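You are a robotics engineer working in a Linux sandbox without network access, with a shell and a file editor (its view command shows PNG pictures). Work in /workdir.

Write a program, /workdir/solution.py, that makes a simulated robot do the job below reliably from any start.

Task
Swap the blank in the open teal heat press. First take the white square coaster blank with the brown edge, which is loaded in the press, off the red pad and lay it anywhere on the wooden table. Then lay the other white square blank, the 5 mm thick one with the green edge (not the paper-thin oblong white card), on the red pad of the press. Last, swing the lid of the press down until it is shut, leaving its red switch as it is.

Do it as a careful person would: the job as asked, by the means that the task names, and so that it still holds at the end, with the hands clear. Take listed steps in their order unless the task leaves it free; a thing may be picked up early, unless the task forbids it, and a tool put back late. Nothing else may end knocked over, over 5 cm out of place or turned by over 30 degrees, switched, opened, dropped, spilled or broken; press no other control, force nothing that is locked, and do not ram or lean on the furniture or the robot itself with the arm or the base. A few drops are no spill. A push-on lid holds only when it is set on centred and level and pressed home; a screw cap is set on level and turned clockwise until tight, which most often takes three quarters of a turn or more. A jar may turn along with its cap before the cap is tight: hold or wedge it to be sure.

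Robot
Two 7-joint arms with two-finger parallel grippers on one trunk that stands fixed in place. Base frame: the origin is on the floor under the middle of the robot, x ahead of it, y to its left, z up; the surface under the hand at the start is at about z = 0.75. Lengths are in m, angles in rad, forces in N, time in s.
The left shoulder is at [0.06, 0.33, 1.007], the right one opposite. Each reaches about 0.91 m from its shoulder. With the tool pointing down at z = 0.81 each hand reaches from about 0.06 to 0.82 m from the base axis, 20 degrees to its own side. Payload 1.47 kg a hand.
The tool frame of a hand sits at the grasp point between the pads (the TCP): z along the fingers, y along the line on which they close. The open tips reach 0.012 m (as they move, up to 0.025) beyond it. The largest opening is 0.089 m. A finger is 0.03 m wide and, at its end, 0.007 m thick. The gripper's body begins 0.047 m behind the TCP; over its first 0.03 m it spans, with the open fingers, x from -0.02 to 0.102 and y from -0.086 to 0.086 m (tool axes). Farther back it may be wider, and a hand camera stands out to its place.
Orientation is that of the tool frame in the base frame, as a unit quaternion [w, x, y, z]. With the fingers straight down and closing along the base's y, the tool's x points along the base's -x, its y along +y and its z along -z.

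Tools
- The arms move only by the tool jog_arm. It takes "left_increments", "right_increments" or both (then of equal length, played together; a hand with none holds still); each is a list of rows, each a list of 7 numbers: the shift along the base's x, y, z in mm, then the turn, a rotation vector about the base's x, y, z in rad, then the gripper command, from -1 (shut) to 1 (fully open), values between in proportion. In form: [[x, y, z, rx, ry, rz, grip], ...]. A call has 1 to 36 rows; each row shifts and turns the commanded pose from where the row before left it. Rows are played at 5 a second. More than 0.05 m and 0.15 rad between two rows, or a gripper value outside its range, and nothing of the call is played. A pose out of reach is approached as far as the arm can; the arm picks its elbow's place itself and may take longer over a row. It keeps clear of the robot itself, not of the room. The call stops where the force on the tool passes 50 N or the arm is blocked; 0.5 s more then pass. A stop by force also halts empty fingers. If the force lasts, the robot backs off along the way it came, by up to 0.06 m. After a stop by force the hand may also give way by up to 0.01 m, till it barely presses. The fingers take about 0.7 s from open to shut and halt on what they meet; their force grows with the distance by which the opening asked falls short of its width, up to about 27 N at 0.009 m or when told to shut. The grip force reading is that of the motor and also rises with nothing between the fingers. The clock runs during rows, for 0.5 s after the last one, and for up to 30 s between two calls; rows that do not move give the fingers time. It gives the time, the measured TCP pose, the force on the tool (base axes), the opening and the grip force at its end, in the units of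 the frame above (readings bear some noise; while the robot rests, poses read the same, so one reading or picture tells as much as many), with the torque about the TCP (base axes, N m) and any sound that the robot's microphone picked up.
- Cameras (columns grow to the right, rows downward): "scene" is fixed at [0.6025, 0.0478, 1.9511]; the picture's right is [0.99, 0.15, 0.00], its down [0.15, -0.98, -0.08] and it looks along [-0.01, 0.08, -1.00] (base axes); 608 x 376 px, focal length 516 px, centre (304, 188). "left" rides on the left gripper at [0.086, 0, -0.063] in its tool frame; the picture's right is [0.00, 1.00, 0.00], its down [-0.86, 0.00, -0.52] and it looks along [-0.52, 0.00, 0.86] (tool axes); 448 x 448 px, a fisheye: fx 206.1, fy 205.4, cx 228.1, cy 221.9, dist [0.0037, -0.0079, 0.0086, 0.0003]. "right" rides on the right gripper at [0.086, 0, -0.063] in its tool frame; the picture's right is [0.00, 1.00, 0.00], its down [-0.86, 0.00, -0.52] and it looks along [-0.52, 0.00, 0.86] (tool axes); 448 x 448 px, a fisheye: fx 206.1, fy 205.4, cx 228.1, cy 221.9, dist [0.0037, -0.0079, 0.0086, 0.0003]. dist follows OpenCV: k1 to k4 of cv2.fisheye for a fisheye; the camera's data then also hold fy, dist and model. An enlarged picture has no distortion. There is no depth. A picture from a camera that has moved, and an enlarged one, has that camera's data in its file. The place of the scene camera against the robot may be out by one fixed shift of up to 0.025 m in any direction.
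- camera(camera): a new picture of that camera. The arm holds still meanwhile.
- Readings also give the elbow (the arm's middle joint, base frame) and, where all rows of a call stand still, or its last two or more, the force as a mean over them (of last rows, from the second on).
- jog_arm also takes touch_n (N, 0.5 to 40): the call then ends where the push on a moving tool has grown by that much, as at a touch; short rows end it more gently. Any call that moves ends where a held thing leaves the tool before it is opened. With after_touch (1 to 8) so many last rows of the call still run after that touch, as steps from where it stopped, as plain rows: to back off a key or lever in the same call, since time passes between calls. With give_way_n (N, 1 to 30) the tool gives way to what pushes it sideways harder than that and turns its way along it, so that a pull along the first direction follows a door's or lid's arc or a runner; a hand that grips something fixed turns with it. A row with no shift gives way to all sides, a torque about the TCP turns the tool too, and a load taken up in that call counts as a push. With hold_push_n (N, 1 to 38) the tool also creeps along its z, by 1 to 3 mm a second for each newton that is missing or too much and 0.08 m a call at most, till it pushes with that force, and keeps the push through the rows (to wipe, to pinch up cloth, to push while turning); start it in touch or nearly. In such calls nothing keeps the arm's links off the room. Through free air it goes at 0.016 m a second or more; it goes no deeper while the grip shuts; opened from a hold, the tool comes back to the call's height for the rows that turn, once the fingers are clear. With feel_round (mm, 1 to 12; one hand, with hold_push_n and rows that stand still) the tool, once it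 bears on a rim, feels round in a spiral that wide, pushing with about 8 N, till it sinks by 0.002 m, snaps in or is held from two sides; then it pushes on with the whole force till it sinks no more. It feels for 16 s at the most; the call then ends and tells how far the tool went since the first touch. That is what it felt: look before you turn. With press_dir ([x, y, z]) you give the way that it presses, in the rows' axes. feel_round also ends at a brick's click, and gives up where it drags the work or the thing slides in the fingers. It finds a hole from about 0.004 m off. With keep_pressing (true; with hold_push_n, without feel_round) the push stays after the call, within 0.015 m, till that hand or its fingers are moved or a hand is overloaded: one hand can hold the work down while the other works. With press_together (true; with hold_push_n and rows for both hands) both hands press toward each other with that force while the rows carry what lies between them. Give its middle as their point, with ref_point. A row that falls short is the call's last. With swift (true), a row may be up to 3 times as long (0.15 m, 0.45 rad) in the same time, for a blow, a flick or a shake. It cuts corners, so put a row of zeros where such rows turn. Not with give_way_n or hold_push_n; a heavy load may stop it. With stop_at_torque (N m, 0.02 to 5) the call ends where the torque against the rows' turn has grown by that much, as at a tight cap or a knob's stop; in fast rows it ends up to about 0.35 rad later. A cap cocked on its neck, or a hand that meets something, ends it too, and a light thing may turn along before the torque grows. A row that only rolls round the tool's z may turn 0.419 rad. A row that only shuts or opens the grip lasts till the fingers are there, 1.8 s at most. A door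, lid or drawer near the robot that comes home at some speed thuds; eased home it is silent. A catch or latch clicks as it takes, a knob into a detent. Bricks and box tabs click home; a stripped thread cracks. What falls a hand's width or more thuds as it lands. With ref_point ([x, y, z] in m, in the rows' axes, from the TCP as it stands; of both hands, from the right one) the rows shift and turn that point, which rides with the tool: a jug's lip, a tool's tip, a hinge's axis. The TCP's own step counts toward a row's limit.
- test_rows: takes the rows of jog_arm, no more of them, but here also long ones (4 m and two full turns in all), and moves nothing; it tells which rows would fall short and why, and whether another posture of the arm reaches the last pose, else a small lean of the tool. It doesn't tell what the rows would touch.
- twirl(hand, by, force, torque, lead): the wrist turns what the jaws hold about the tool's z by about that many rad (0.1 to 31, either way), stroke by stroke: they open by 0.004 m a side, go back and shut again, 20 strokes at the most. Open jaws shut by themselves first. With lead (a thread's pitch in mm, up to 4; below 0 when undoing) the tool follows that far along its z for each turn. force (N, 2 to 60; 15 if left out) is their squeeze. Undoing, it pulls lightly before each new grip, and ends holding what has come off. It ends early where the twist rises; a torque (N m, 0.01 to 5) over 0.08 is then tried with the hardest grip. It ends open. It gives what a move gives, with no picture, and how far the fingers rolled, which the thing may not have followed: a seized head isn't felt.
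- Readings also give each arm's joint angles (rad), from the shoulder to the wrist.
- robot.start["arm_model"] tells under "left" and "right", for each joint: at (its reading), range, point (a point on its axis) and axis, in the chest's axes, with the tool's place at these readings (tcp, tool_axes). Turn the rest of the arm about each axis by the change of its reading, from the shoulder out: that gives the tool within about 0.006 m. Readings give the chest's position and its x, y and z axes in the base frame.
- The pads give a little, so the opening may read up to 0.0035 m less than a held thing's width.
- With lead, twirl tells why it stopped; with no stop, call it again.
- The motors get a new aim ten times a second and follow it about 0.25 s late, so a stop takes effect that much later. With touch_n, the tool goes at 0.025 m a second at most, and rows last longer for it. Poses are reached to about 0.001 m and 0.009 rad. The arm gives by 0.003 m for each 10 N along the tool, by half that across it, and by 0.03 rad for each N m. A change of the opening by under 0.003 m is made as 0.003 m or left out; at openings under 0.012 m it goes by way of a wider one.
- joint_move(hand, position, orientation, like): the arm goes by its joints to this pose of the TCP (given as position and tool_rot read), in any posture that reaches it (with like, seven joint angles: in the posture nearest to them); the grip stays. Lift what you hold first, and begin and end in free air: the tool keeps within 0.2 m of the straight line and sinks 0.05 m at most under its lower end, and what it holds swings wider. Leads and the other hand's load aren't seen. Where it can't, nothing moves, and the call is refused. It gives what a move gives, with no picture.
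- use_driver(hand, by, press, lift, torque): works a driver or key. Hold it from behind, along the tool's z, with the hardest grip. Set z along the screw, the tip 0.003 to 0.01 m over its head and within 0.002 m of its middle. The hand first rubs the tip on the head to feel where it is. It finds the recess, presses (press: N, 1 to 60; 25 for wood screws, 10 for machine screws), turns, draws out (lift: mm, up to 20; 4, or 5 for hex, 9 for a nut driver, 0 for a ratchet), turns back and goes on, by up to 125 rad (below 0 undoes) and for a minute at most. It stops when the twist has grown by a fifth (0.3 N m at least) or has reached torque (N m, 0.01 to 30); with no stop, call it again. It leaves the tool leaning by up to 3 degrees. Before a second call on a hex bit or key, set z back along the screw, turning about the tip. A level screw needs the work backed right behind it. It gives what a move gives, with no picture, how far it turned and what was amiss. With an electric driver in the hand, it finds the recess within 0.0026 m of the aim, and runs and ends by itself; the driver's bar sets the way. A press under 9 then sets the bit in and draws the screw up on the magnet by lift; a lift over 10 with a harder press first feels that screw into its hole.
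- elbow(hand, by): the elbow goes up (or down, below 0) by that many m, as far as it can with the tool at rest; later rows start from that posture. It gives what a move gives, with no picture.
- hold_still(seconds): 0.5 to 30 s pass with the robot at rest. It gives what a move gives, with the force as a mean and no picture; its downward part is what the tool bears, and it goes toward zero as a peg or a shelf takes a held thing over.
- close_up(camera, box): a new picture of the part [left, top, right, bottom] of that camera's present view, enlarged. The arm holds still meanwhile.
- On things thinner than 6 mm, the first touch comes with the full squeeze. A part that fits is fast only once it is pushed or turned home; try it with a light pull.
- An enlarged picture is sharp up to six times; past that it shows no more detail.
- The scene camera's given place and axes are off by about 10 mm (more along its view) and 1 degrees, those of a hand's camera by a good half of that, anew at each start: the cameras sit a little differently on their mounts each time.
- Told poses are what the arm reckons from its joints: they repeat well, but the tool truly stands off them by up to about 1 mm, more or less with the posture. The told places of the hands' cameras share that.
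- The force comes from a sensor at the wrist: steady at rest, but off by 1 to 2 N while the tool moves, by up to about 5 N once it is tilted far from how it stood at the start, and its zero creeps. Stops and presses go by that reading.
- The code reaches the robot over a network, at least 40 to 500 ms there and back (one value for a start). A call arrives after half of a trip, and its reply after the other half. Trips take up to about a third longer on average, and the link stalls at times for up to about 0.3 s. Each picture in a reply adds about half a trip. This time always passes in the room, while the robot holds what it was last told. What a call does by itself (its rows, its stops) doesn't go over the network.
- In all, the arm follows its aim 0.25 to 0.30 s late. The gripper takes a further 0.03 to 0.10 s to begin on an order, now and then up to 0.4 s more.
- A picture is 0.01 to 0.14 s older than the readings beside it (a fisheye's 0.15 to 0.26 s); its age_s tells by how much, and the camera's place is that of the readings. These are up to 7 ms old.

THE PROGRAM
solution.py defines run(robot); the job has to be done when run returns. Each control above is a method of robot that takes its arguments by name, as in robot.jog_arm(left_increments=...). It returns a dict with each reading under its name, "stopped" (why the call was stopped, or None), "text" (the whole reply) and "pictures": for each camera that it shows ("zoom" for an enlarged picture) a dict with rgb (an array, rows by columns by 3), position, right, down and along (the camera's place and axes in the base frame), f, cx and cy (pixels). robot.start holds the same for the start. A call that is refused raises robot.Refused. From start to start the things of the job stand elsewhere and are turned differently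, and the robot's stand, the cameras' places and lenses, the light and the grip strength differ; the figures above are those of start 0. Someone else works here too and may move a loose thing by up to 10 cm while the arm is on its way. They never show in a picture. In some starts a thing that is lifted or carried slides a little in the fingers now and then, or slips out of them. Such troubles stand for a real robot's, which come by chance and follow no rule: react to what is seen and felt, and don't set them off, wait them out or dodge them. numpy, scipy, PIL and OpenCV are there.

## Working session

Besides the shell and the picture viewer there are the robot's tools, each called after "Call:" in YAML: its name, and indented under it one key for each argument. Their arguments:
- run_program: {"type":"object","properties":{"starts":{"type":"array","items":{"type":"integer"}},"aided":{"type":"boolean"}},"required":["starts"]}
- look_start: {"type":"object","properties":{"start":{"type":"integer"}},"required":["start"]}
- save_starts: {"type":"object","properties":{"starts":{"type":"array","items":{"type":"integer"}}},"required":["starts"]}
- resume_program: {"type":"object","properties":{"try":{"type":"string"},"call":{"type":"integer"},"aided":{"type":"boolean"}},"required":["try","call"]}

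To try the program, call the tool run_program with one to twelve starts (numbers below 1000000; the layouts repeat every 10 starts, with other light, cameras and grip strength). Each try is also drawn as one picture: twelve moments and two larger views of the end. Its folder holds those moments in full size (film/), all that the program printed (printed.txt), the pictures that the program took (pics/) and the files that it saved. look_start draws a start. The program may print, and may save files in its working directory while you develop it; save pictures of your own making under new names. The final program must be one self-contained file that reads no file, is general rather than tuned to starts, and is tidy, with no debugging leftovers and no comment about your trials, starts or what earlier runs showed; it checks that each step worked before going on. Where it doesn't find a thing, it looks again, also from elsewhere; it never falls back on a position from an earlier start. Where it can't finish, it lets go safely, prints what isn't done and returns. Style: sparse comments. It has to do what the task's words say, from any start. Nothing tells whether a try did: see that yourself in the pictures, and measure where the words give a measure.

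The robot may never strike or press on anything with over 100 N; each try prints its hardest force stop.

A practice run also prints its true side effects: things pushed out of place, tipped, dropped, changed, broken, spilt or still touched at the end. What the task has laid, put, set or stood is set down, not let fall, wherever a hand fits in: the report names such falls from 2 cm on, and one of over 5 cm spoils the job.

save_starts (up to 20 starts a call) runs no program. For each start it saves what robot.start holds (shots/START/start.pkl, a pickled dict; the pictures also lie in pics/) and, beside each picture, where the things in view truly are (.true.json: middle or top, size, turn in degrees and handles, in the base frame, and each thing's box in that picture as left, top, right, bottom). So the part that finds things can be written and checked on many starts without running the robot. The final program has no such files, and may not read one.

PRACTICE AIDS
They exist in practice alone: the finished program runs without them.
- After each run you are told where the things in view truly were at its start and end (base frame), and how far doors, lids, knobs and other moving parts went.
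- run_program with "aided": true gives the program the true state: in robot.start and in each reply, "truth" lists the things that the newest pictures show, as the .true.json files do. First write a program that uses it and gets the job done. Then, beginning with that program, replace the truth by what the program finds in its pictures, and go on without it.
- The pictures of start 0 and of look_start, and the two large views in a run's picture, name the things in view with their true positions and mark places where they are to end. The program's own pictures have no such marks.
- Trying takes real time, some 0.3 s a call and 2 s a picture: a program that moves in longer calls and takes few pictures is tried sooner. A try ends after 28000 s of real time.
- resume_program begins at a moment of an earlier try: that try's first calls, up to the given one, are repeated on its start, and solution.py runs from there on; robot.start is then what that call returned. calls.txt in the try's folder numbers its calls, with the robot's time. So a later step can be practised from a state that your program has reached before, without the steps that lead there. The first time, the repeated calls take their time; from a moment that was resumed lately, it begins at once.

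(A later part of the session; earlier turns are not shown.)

Call:
run_program:
  starts: [100,101,102,103,104,105,106,107,108,109]

```text
start 100: the program ran to its end; ended at 225 s after 143 calls; force stops 0; side effects: none; picture: runs/017_start100/film.png
truly, at the start (base frame, m): brown edged coaster blank middle [0.736, 0.213, 0.802], turned -176.0 degrees; craft table top [0.636, 0.512, 0.75], turned -176.0 degrees; green edged coaster blank middle [0.329, -0.025, 0.752], turned 143.0 degrees; heat press pad top [0.736, 0.213, 0.799], turned -176.0 degrees; heat press lid middle [0.837, 0.221, 0.93], turned to 79.9 degrees (shut -1.0, open 80.0)
truly, at the end (base frame, m): brown edged coaster blank middle [0.546, -0.021, 0.752], turned 180.0 degrees; craft table top [0.636, 0.512, 0.75], turned -176.0 degrees; heat press pad top [0.735, 0.213, 0.799], turned -176.0 degrees; heat press lid middle [0.744, 0.214, 0.83], turned to -0.1 degrees (shut -1.0, open 80.0); heat press switch middle [0.633, 0.146, 0.798], slid to 0.0 (shut 0.0, open 0.016); heat press platen middle [0.735, 0.213, 0.809], turned to 0.1 degrees (shut -2.0, open 2.0); sponge middle [0.616, -0.277, 0.766]; brush water glass middle [0.752, -0.076, 0.8], turned -176.0 degrees; heat press middle [0.74, 0.214, 0.795], turned -176.0 degrees; flower transfer sheet middle [0.704, 0.035, 0.75], turned -72.0 degrees; art brush middle [0.746, -0.267, 0.755], turned -91.0 degrees; colored pencil middle [0.779, 0.46, 0.82], turned 180.0 degrees; colored pencil middle [0.779, 0.467, 0.82], turned -176.0 degrees; colored pencil middle [0.778, 0.474, 0.82], turned -171.0 degrees
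truly, parts that move: heat press lid turns from -1 (shut) to 80 (open) degrees: 79.9 at the start, -0.1 to 79.9 on the way, -0.1 at the end; heat press switch slides from 0 (shut) to 16 (open) mm: 0 at the start, 0 to 0 on the way, 0 at the end; heat press platen turns from -2 (shut) to 2 (open) degrees: -0 at the start, -0.1 to 0.1 on the way, 0.1 at the end; hole punch lever turns from 0 (shut) to 16 (open) degrees: -0 at the start, -0 to -0 on the way, -0 at the end
The blanks are swapped and the lid is shut.

start 101: the program ran to its end; ended at 240 s after 124 calls; force stops 0; side effects: none; picture: runs/017_start101/film.png
truly, at the start (base frame, m): brown edged coaster blank middle [0.765, 0.144, 0.802], turned -179.0 degrees; craft table top [0.684, 0.448, 0.75], turned -179.0 degrees; green edged coaster blank middle [0.344, -0.154, 0.752], turned -128.0 degrees; heat press pad top [0.765, 0.144, 0.799], turned -179.0 degrees; heat press lid middle [0.866, 0.146, 0.93], turned to 79.9 degrees (shut -1.0, open 80.0)
truly, at the end (base frame, m): brown edged coaster blank middle [0.538, 0.322, 0.752], turned -164.0 degrees; craft table top [0.684, 0.448, 0.75], turned -179.0 degrees; heat press pad top [0.765, 0.144, 0.799], turned -179.0 degrees; heat press lid middle [0.774, 0.144, 0.83], turned to -0.1 degrees (shut -1.0, open 80.0); heat press switch middle [0.659, 0.083, 0.798], slid to 0.0 (shut 0.0, open 0.016); heat press platen middle [0.765, 0.144, 0.809], turned to 0.1 degrees (shut -2.0, open 2.0); brush water glass middle [0.764, -0.146, 0.8], turned -179.0 degrees; flower transfer sheet middle [0.722, -0.031, 0.75], turned -75.0 degrees; sponge middle [0.616, -0.338, 0.766]; heat press middle [0.77, 0.144, 0.795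], turned -179.0 degrees; glue stick middle [0.625, 0.522, 0.798], turned -179.0 degrees; colored pencil middle [0.823, 0.388, 0.82], turned 176.0 degrees; colored pencil middle [0.823, 0.395, 0.82], turned -179.0 degrees; colored pencil middle [0.822, 0.402, 0.82], turned -175.0 degrees; pen pot middle [0.806, 0.395, 0.799], turned -179.0 degrees
truly, parts that move: heat press lid turns from -1 (shut) to 80 (open) degrees: 79.9 at the start, -0.1 to 79.9 on the way, -0.1 at the end; heat press switch slides from 0 (shut) to 16 (open) mm: 0 at the start, 0 to 0 on the way, 0 at the end; heat press platen turns from -2 (shut) to 2 (open) degrees: -0 at the start, -0.1 to 0.1 on the way, 0.1 at the end
The blanks are swapped and the lid is shut.

start 102: the program ran to its end; ended at 178 s after 124 calls; force stops 0; side effects: none; picture: runs/017_start102/film.png
truly, at the start (base frame, m): brown edged coaster blank middle [0.742, 0.125, 0.802], turned 180.0 degrees; craft table top [0.668, 0.43, 0.75], turned 180.0 degrees; green edged coaster blank middle [0.513, -0.114, 0.752], turned -162.0 degrees; heat press pad top [0.742, 0.125, 0.799], turned 180.0 degrees; heat press lid middle [0.844, 0.124, 0.93], turned to 79.9 degrees (shut -1.0, open 80.0)
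truly, at the end (base frame, m): brown edged coaster blank middle [0.519, 0.305, 0.752], turned -165.0 degrees; craft table top [0.668, 0.43, 0.75], turned 180.0 degrees; heat press pad top [0.742, 0.125, 0.799], turned 179.0 degrees; heat press lid middle [0.751, 0.125, 0.83], turned to -0.1 degrees (shut -1.0, open 80.0); heat press switch middle [0.635, 0.066, 0.798], slid to 0.0 (shut 0.0, open 0.016); heat press platen middle [0.742, 0.125, 0.809], turned to 0.1 degrees (shut -2.0, open 2.0); brush water glass middle [0.735, -0.165, 0.8], turned 180.0 degrees; flower transfer sheet middle [0.696, -0.05, 0.75], turned -76.0 degrees; heat press middle [0.747, 0.125, 0.795], turned 179.0 degrees; sponge middle [0.583, -0.354, 0.766]; glue stick middle [0.61, 0.506, 0.798], turned 180.0 degrees; colored pencil middle [0.805, 0.367, 0.82], turned 175.0 degrees; colored pencil middle [0.806, 0.374, 0.82], turned 180.0 degrees; colored pencil middle [0.806, 0.382, 0.82], turned -176.0 degrees; pen pot middle [0.789, 0.374, 0.799], turned 180.0 degrees; flower transfer sheet middle [0.801, -0.056, 0.75], turned -103.0 degrees
truly, parts that move: heat press lid turns from -1 (shut) to 80 (open) degrees: 79.9 at the start, -0.1 to 80 on the way, -0.1 at the end; heat press platen turns from -2 (shut) to 2 (open) degrees: -0 at the start, -0.1 to 0.1 on the way, 0.1 at the end; heat press switch slides from 0 (shut) to 16 (open) mm: 0 at the start, 0 to 0 on the way, 0 at the end; hole punch lever turns from 0 (shut) to 16 (open) degrees: -0 at the start, -0 to -0 on the way, -0 at the end
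The blanks are swapped and the lid is shut.

start 103: the program ran to its end; ended at 193 s after 124 calls; force stops 0; side effects: none; picture: runs/017_start103/film.png
truly, at the start (base frame, m): brown edged coaster blank middle [0.782, 0.067, 0.802], turned 177.0 degrees; craft table top [0.719, 0.375, 0.75], turned 177.0 degrees; green edged coaster blank middle [0.616, -0.133, 0.752], turned 97.0 degrees; heat press pad top [0.782, 0.067, 0.799], turned 177.0 degrees; heat press lid middle [0.883, 0.063, 0.93], turned to 79.9 degrees (shut -1.0, open 80.0)
truly, at the end (base frame, m): brown edged coaster blank middle [0.565, 0.257, 0.752], turned -168.0 degrees; craft table top [0.719, 0.375, 0.75], turned 177.0 degrees; heat press pad top [0.782, 0.067, 0.799], turned 177.0 degrees; heat press lid middle [0.791, 0.067, 0.83], turned to -0.1 degrees (shut -1.0, open 80.0); heat press switch middle [0.672, 0.012, 0.798], slid to 0.0 (shut 0.0, open 0.016); flower transfer sheet middle [0.729, -0.106, 0.75], turned -79.0 degrees; brush water glass middle [0.764, -0.222, 0.8], turned 177.0 degrees; glue stick middle [0.664, 0.453, 0.798], turned 177.0 degrees; heat press platen middle [0.782, 0.067, 0.809], turned to 0.1 degrees (shut -2.0, open 2.0); heat press middle [0.787, 0.067, 0.795], turned 177.0 degrees; colored pencil middle [0.854, 0.307, 0.82], turned 173.0 degrees; sponge middle [0.606, -0.405, 0.766]; colored pencil middle [0.855, 0.314, 0.82], turned 177.0 degrees; colored pencil middle [0.854, 0.322, 0.82], turned -178.0 degrees; pen pot middle [0.838, 0.315, 0.799], turned 177.0 degrees
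truly, parts that move: heat press lid turns from -1 (shut) to 80 (open) degrees: 79.9 at the start, -0.1 to 80 on the way, -0.1 at the end; heat press switch slides from 0 (shut) to 16 (open) mm: 0 at the start, 0 to 0 on the way, 0 at the end; heat press platen turns from -2 (shut) to 2 (open) degrees: -0 at the start, -0.1 to 0.1 on the way, 0.1 at the end
The blanks are swapped and the lid is shut.

start 104: the program ran to its end; ended at 199 s after 123 calls; force stops 0; side effects: none; picture: runs/017_start104/film.png
truly, at the start (base frame, m): brown edged coaster blank middle [0.794, 0.145, 0.802], turned -176.0 degrees; craft table top [0.695, 0.444, 0.75], turned -176.0 degrees; green edged coaster blank middle [0.403, -0.19, 0.752], turned -10.0 degrees; heat press pad top [0.794, 0.145, 0.799], turned -176.0 degrees; heat press lid middle [0.895, 0.153, 0.93], turned to 79.9 degrees (shut -1.0, open 80.0)
truly, at the end (base frame, m): brown edged coaster blank middle [0.558, 0.311, 0.752], turned -164.0 degrees; craft table top [0.695, 0.444, 0.75], turned -176.0 degrees; heat press pad top [0.794, 0.145, 0.799], turned -176.0 degrees; heat press lid middle [0.803, 0.146, 0.83], turned to -0.1 degrees (shut -1.0, open 80.0); heat press switch middle [0.692, 0.078, 0.798], slid to 0.0 (shut 0.0, open 0.016); heat press platen middle [0.794, 0.145, 0.809], turned to 0.1 degrees (shut -2.0, open 2.0); brush water glass middle [0.81, -0.144, 0.8], turned -176.0 degrees; flower transfer sheet middle [0.762, -0.033, 0.75], turned -72.0 degrees; sponge middle [0.674, -0.345, 0.766]; heat press middle [0.799, 0.146, 0.795], turned -176.0 degrees; glue stick middle [0.632, 0.514, 0.798], turned -176.0 degrees; colored pencil middle [0.838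, 0.392, 0.82], turned 180.0 degrees
truly, parts that move: heat press lid turns from -1 (shut) to 80 (open) degrees: 79.9 at the start, -0.1 to 79.9 on the way, -0.1 at the end; heat press switch slides from 0 (shut) to 16 (open) mm: 0 at the start, 0 to 0 on the way, 0 at the end; heat press platen turns from -2 (shut) to 2 (open) degrees: -0 at the start, -0.1 to 0.1 on the way, 0.1 at the end
The blanks are swapped and the lid is shut.

start 105: the program ran to its end; ended at 193 s after 124 calls; force stops 0; side effects: none; picture: runs/017_start105/film.png
truly, at the start (base frame, m): brown edged coaster blank middle [0.766, 0.063, 0.802], turned 174.0 degrees; craft table top [0.722, 0.375, 0.75], turned 174.0 degrees; green edged coaster blank middle [0.453, 0.005, 0.752], turned -76.0 degrees; heat press pad top [0.766, 0.063, 0.799], turned 174.0 degrees; heat press lid middle [0.867, 0.052, 0.93], turned to 79.9 degrees (shut -1.0, open 80.0)
truly, at the end (base frame, m): brown edged coaster blank middle [0.533, 0.272, 0.752], turned -167.0 degrees; craft table top [0.722, 0.375, 0.75], turned 174.0 degrees; heat press pad top [0.766, 0.063, 0.799], turned 174.0 degrees; heat press lid middle [0.775, 0.062, 0.83], turned to -0.1 degrees (shut -1.0, open 80.0); heat press switch middle [0.653, 0.015, 0.798], slid to 0.0 (shut 0.0, open 0.016); brush water glass middle [0.73, -0.225, 0.8], turned 174.0 degrees; flower transfer sheet middle [0.703, -0.106, 0.75], turned -82.0 degrees; heat press platen middle [0.766, 0.063, 0.809], turned to 0.1 degrees (shut -2.0, open 2.0); glue stick middle [0.673, 0.456, 0.798], turned 174.0 degrees; heat press middle [0.771, 0.063, 0.795], turned 174.0 degrees; sponge middle [0.561, -0.397, 0.766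]; colored pencil middle [0.853, 0.298, 0.82], turned 169.0 degrees; colored pencil middle [0.855, 0.305, 0.82], turned 174.0 degrees; colored pencil middle [0.855, 0.313, 0.82], turned 178.0 degrees; flower transfer sheet middle [0.807, -0.122, 0.75], turned -109.0 degrees; pen pot middle [0.838, 0.307, 0.799], turned 174.0 degrees
truly, parts that move: heat press lid turns from -1 (shut) to 80 (open) degrees: 79.9 at the start, -0.1 to 79.9 on the way, -0.1 at the end; heat press switch slides from 0 (shut) to 16 (open) mm: 0 at the start, 0 to 0 on the way, 0 at the end; heat press platen turns from -2 (shut) to 2 (open) degrees: -0 at the start, -0.1 to 0.1 on the way, 0.1 at the end
The blanks are swapped and the lid is shut.

start 106: the program ran to its end; ended at 170 s after 124 calls; force stops 0; side effects: none; picture: runs/017_start106/film.png
truly, at the start (base frame, m): brown edged coaster blank middle [0.784, 0.138, 0.802], turned -179.0 degrees; craft table top [0.702, 0.442, 0.75], turned -179.0 degrees; green edged coaster blank middle [0.548, 0.079, 0.752], turned -63.0 degrees; heat press pad top [0.784, 0.138, 0.799], turned -179.0 degrees; heat press lid middle [0.885, 0.14, 0.93], turned to 79.9 degrees (shut -1.0, open 80.0)
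truly, at the end (base frame, m): brown edged coaster blank middle [0.555, 0.315, 0.752], turned -166.0 degrees; craft table top [0.702, 0.442, 0.75], turned -179.0 degrees; heat press pad top [0.784, 0.138, 0.799], turned -179.0 degrees; heat press lid middle [0.793, 0.138, 0.83], turned to -0.1 degrees (shut -1.0, open 80.0); heat press switch middle [0.678, 0.077, 0.798], slid to 0.0 (shut 0.0, open 0.016); heat press platen middle [0.784, 0.138, 0.809], turned to 0.1 degrees (shut -2.0, open 2.0); brush water glass middle [0.783, -0.152, 0.8], turned -179.0 degrees; flower transfer sheet middle [0.741, -0.037, 0.75], turned -75.0 degrees; sponge middle [0.636, -0.344, 0.766]; heat press middle [0.789, 0.138, 0.795], turned -179.0 degrees; glue stick middle [0.643, 0.516, 0.798], turned -179.0 degrees; colored pencil middle [0.841, 0.382, 0.82], turned 176.0 degrees; colored pencil middle [0.842, 0.389, 0.82], turned -179.0 degrees
truly, parts that move: heat press lid turns from -1 (shut) to 80 (open) degrees: 79.9 at the start, -0.1 to 80 on the way, -0.1 at the end; heat press platen turns from -2 (shut) to 2 (open) degrees: -0 at the start, -0.1 to 0.1 on the way, 0.1 at the end; heat press switch slides from 0 (shut) to 16 (open) mm: 0 at the start, 0 to 0 on the way, 0 at the end; hole punch lever turns from 0 (shut) to 16 (open) degrees: -0 at the start, -0 to -0 on the way, -0 at the end
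The blanks are swapped and the lid is shut.

start 107: the program ran to its end; ended at 192 s after 124 calls; force stops 0; side effects: none; picture: runs/017_start107/film.png
truly, at the start (base frame, m): brown edged coaster blank middle [0.73, 0.153, 0.802], turned -177.0 degrees; craft table top [0.639, 0.454, 0.75], turned -177.0 degrees; green edged coaster blank middle [0.377, 0.195, 0.752], turned -125.0 degrees; heat press pad top [0.73, 0.153, 0.799], turned -177.0 degrees; heat press lid middle [0.831, 0.157, 0.93], turned to 79.9 degrees (shut -1.0, open 80.0)
truly, at the end (base frame, m): brown edged coaster blank middle [0.533, -0.035, 0.752], turned 178.0 degrees; craft table top [0.639, 0.454, 0.75], turned -177.0 degrees; heat press pad top [0.73, 0.153, 0.799], turned -177.0 degrees; heat press lid middle [0.739, 0.153, 0.83], turned to -0.1 degrees (shut -1.0, open 80.0); heat press switch middle [0.626, 0.088, 0.798], slid to 0.0 (shut 0.0, open 0.016); heat press platen middle [0.73, 0.153, 0.809], turned to 0.1 degrees (shut -2.0, open 2.0); brush water glass middle [0.738, -0.137, 0.8], turned -177.0 degrees; heat press middle [0.735, 0.153, 0.795], turned -177.0 degrees; flower transfer sheet middle [0.693, -0.024, 0.75], turned -73.0 degrees; sponge middle [0.597, -0.334, 0.766]; colored pencil middle [0.78, 0.398, 0.82], turned 178.0 degrees; colored pencil middle [0.78, 0.405, 0.82], turned -177.0 degrees; colored pencil middle [0.779, 0.412, 0.82], turned -173.0 degrees; pen pot middle [0.763, 0.404, 0.799], turned -177.0 degrees; glue stick middle [0.578, 0.526, 0.798], turned -177.0 degrees; flower transfer sheet middle [0.798, -0.024, 0.75], turned -100.0 degrees
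truly, parts that move: heat press lid turns from -1 (shut) to 80 (open) degrees: 79.9 at the start, -0.1 to 80 on the way, -0.1 at the end; heat press platen turns from -2 (shut) to 2 (open) degrees: -0 at the start, -0.1 to 0.1 on the way, 0.1 at the end; heat press switch slides from 0 (shut) to 16 (open) mm: 0 at the start, 0 to 0 on the way, 0 at the end; hole punch lever turns from 0 (shut) to 16 (open) degrees: -0 at the start, -0 to -0 on the way, -0 at the end
The blanks are swapped and the lid is shut.

start 108: the program ran to its end; ended at 303 s after 201 calls; force stops 0; side effects: none; picture: runs/017_start108/film.png
truly, at the start (base frame, m): brown edged coaster blank middle [0.787, 0.175, 0.802], turned -174.0 degrees; craft table top [0.676, 0.469, 0.75], turned -174.0 degrees; green edged coaster blank middle [0.491, -0.059, 0.752], turned 18.0 degrees; heat press pad top [0.787, 0.175, 0.799], turned -174.0 degrees; heat press lid middle [0.888, 0.186, 0.93], turned to 79.9 degrees (shut -1.0, open 80.0)
truly, at the end (base frame, m): brown edged coaster blank middle [0.563, 0.33, 0.752], turned -165.0 degrees; craft table top [0.676, 0.469, 0.75], turned -174.0 degrees; heat press pad top [0.787, 0.174, 0.799], turned -174.0 degrees; heat press lid middle [0.796, 0.175, 0.83], turned to -0.1 degrees (shut -1.0, open 80.0); heat press switch middle [0.687, 0.103, 0.798], slid to 0.0 (shut 0.0, open 0.016); heat press platen middle [0.787, 0.174, 0.809], turned to 0.1 degrees (shut -2.0, open 2.0); sponge middle [0.687, -0.32, 0.766]; heat press middle [0.792, 0.175, 0.795], turned -174.0 degrees; brush water glass middle [0.814, -0.114, 0.8], turned -174.0 degrees; flower transfer sheet middle [0.762, -0.004, 0.75],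 turned -70.0 degrees; glue stick middle [0.61, 0.537, 0.798], turned -174.0 degrees; colored pencil middle [0.82, 0.422, 0.82], turned -178.0 degrees
truly, parts that move: heat press lid turns from -1 (shut) to 80 (open) degrees: 79.9 at the start, -0.1 to 80 on the way, -0.1 at the end; heat press switch slides from 0 (shut) to 16 (open) mm: 0 at the start, 0 to 0 on the way, 0 at the end; heat press platen turns from -2 (shut) to 2 (open) degrees: -0 at the start, -0.2 to 0.1 on the way, 0.1 at the end; hole punch lever turns from 0 (shut) to 16 (open) degrees: -0 at the start, -0 to -0 on the way, -0 at the end
The blanks are swapped and the lid is shut.

start 109: the program ran to its end; ended at 199 s after 124 calls; force stops 0; side effects: none; picture: runs/017_start109/film.png
truly, at the start (base frame, m): brown edged coaster blank middle [0.734, -0.063, 0.802], turned 174.0 degrees; craft table top [0.69, 0.248, 0.75], turned 174.0 degrees; green edged coaster blank middle [0.457, -0.1, 0.752], turned -53.0 degrees; heat press pad top [0.734, -0.063, 0.799], turned 174.0 degrees; heat press lid middle [0.835, -0.074, 0.93], turned to 79.9 degrees (shut -1.0, open 80.0)
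truly, at the end (base frame, m): brown edged coaster blank middle [0.531, 0.139, 0.752], turned -172.0 degrees; craft table top [0.69, 0.248, 0.75], turned 174.0 degrees; heat press pad top [0.734, -0.063, 0.799], turned 174.0 degrees; heat press lid middle [0.743, -0.064, 0.83], turned to -0.1 degrees (shut -1.0, open 80.0); heat press switch middle [0.622, -0.112, 0.798], slid to 0.0 (shut 0.0, open 0.016); glue stick middle [0.641, 0.329, 0.798], turned 174.0 degrees; heat press platen middle [0.734, -0.063, 0.809], turned to 0.1 degrees (shut -2.0, open 2.0); heat press middle [0.739, -0.064, 0.795], turned 174.0 degrees; flower transfer sheet middle [0.671, -0.233, 0.75], turned -82.0 degrees; colored pencil middle [0.821, 0.171, 0.82], turned 169.0 degrees; colored pencil middle [0.823, 0.186, 0.82], turned 178.0 degrees; colored pencil middle [0.822, 0.178, 0.82], turned 174.0 degrees; pen pot middle [0.806, 0.18, 0.799], turned 174.0 degrees; brush water glass middle [0.698, -0.351, 0.8], turned 174.0 degrees; blank card middle [0.634, 0.45, 0.75], turned -108.0 degrees; flower transfer sheet middle [0.775, -0.249, 0.75], turned -109.0 degrees
truly, parts that move: heat press lid turns from -1 (shut) to 80 (open) degrees: 79.9 at the start, -0.1 to 80 on the way, -0.1 at the end; heat press switch slides from 0 (shut) to 16 (open) mm: 0 at the start, 0 to 0 on the way, 0 at the end; heat press platen turns from -2 (shut) to 2 (open) degrees: -0 at the start, -0.1 to 0.1 on the way, 0.1 at the end
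The blanks are swapped and the lid is shut.
```

```bash
cd /workdir && ls runs/017_start108 && ls runs/017_start108/pics | tail -12 && cut -c1-170 runs/017_start108/calls.txt | head -130
```

```text
calls.txt
film
film.png
pics
printed.txt
solution.py
202_left.json
202_left.png
203_right.json
203_right.png
206_left.json
206_left.png
207_right.json
207_right.png
235_left.json
235_left.png
236_right.json
236_right.png
1 2.0 s jog_arm
2 7.8 s joint_move
3 14.1 s joint_move
4 14.9 s jog_arm
5 15.8 s joint_move
6 16.6 s joint_move
7 17.8 s hold_still
8 17.9 s camera
9 18.1 s camera
10 22.1 s jog_arm
11 23.2 s hold_still
12 23.3 s camera
13 23.5 s camera
14 27.3 s jog_arm
15 28.9 s joint_move
16 30.6 s joint_move
17 33.4 s jog_arm
18 33.5 s test_rows
19 36.4 s jog_arm
20 37.5 s hold_still
21 37.6 s camera
22 39.0 s jog_arm
23 44.5 s jog_arm
24 45.5 s hold_still
25 45.7 s camera
26 46.8 s jog_arm
27 48.2 s jog_arm
28 51.0 s jog_arm
29 52.7 s joint_move
30 54.3 s joint_move
31 55.6 s hold_still
32 55.7 s camera
33 55.8 s camera
34 59.8 s jog_arm
35 60.9 s hold_still
36 61.0 s camera
37 61.4 s camera
38 65.2 s jog_arm
39 66.8 s joint_move
40 68.5 s joint_move
41 71.3 s jog_arm
42 71.4 s test_rows
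43 74.3 s jog_arm
44 75.4 s hold_still
45 75.5 s camera
46 76.8 s jog_arm
47 82.2 s jog_arm
48 83.4 s hold_still
49 83.5 s camera
50 85.5 s jog_arm
51 87.2 s jog_arm
52 88.2 s jog_arm
53 90.2 s jog_arm
54 93.2 s jog_arm
55 94.1 s joint_move
56 95.0 s joint_move
57 96.1 s hold_still
58 96.2 s camera
59 96.4 s camera
60 99.7 s jog_arm
61 100.8 s hold_still
62 100.9 s camera
63 101.1 s camera
64 101.8 s test_rows
65 103.4 s jog_arm
66 104.9 s jog_arm
67 106.0 s hold_still
68 106.1 s camera
69 106.3 s camera
70 108.2 s jog_arm
71 110.0 s jog_arm
72 110.9 s jog_arm
73 112.5 s jog_arm
74 113.7 s hold_still
75 113.8 s camera
76 113.9 s camera
77 114.9 s jog_arm
78 117.7 s jog_arm
79 119.0 s jog_arm
80 121.6 s jog_arm
81 122.5 s jog_arm
82 123.7 s jog_arm
83 125.5 s jog_arm
84 126.9 s jog_arm
85 129.1 s jog_arm
86 132.8 s jog_arm
87 133.9 s joint_move
88 135.4 s joint_move
89 136.6 s hold_still
90 136.7 s camera
91 136.8 s camera
92 138.4 s jog_arm
93 139.3 s joint_move
94 140.2 s joint_move
95 143.0 s jog_arm
96 143.1 s test_rows
97 145.4 s jog_arm
98 146.5 s hold_still
99 146.6 s camera
100 148.1 s jog_arm
101 152.7 s jog_arm
102 153.8 s hold_still
103 153.9 s camera
104 155.9 s jog_arm
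105 159.3 s jog_arm
106 160.2 s jog_arm
107 161.7 s jog_arm
108 164.5 s jog_arm
109 165.5 s joint_move
110 166.4 s joint_move
111 167.5 s hold_still
112 167.6 s camera
113 167.8 s camera
114 170.7 s jog_arm
115 171.8 s hold_still
116 171.9 s camera
117 172.1 s camera
118 172.8 s test_rows
119 174.4 s jog_arm
120 175.8 s jog_arm
121 176.9 s hold_still
122 177.1 s camera
123 177.2 s camera
124 179.1 s jog_arm
125 180.9 s jog_arm
126 181.7 s jog_arm
127 183.4 s jog_arm
128 184.5 s hold_still
129 184.6 s camera
130 184.8 s camera
```

View /workdir/runs/017_start108/film.png

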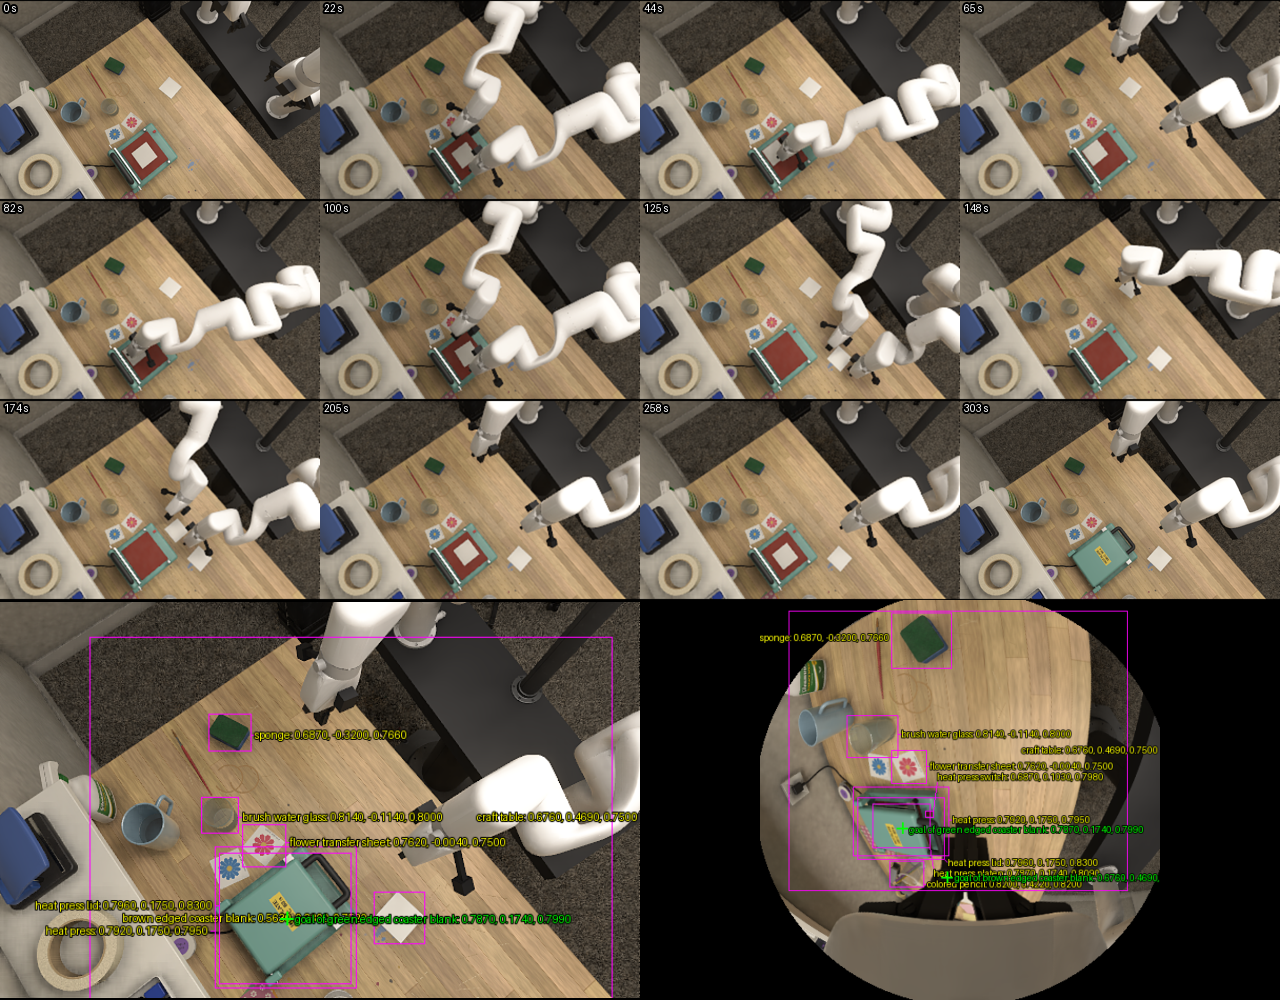

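```bash
cd /workdir && cat > dev/last.py <<'E'
import sys,glob,cv2,numpy as np
tiles=[]
for d in sorted(glob.glob(f'runs/{sys.argv[1]}_start*')):
    ps=sorted(glob.glob(d+'/pics/*_left.png'))
    im=cv2.imread(ps[-2])[20:400,34:414].copy()
    im=cv2.resize(im,(320,320),interpolation=cv2.INTER_AREA)
    cv2.putText(im,d.split('start')[1],(5,20),0,0.6,(0,255,255),2)
    tiles.append(im)
while len(tiles)%4: tiles.append(0*tiles[0])
cv2.imwrite(f'dev/last_{sys.argv[1]}.png',np.vstack([np.hstack(tiles[i:i+4]) for i in range(0,len(tiles),4)]))
E
python3 dev/last.py 017
```

```text
(no output)
```

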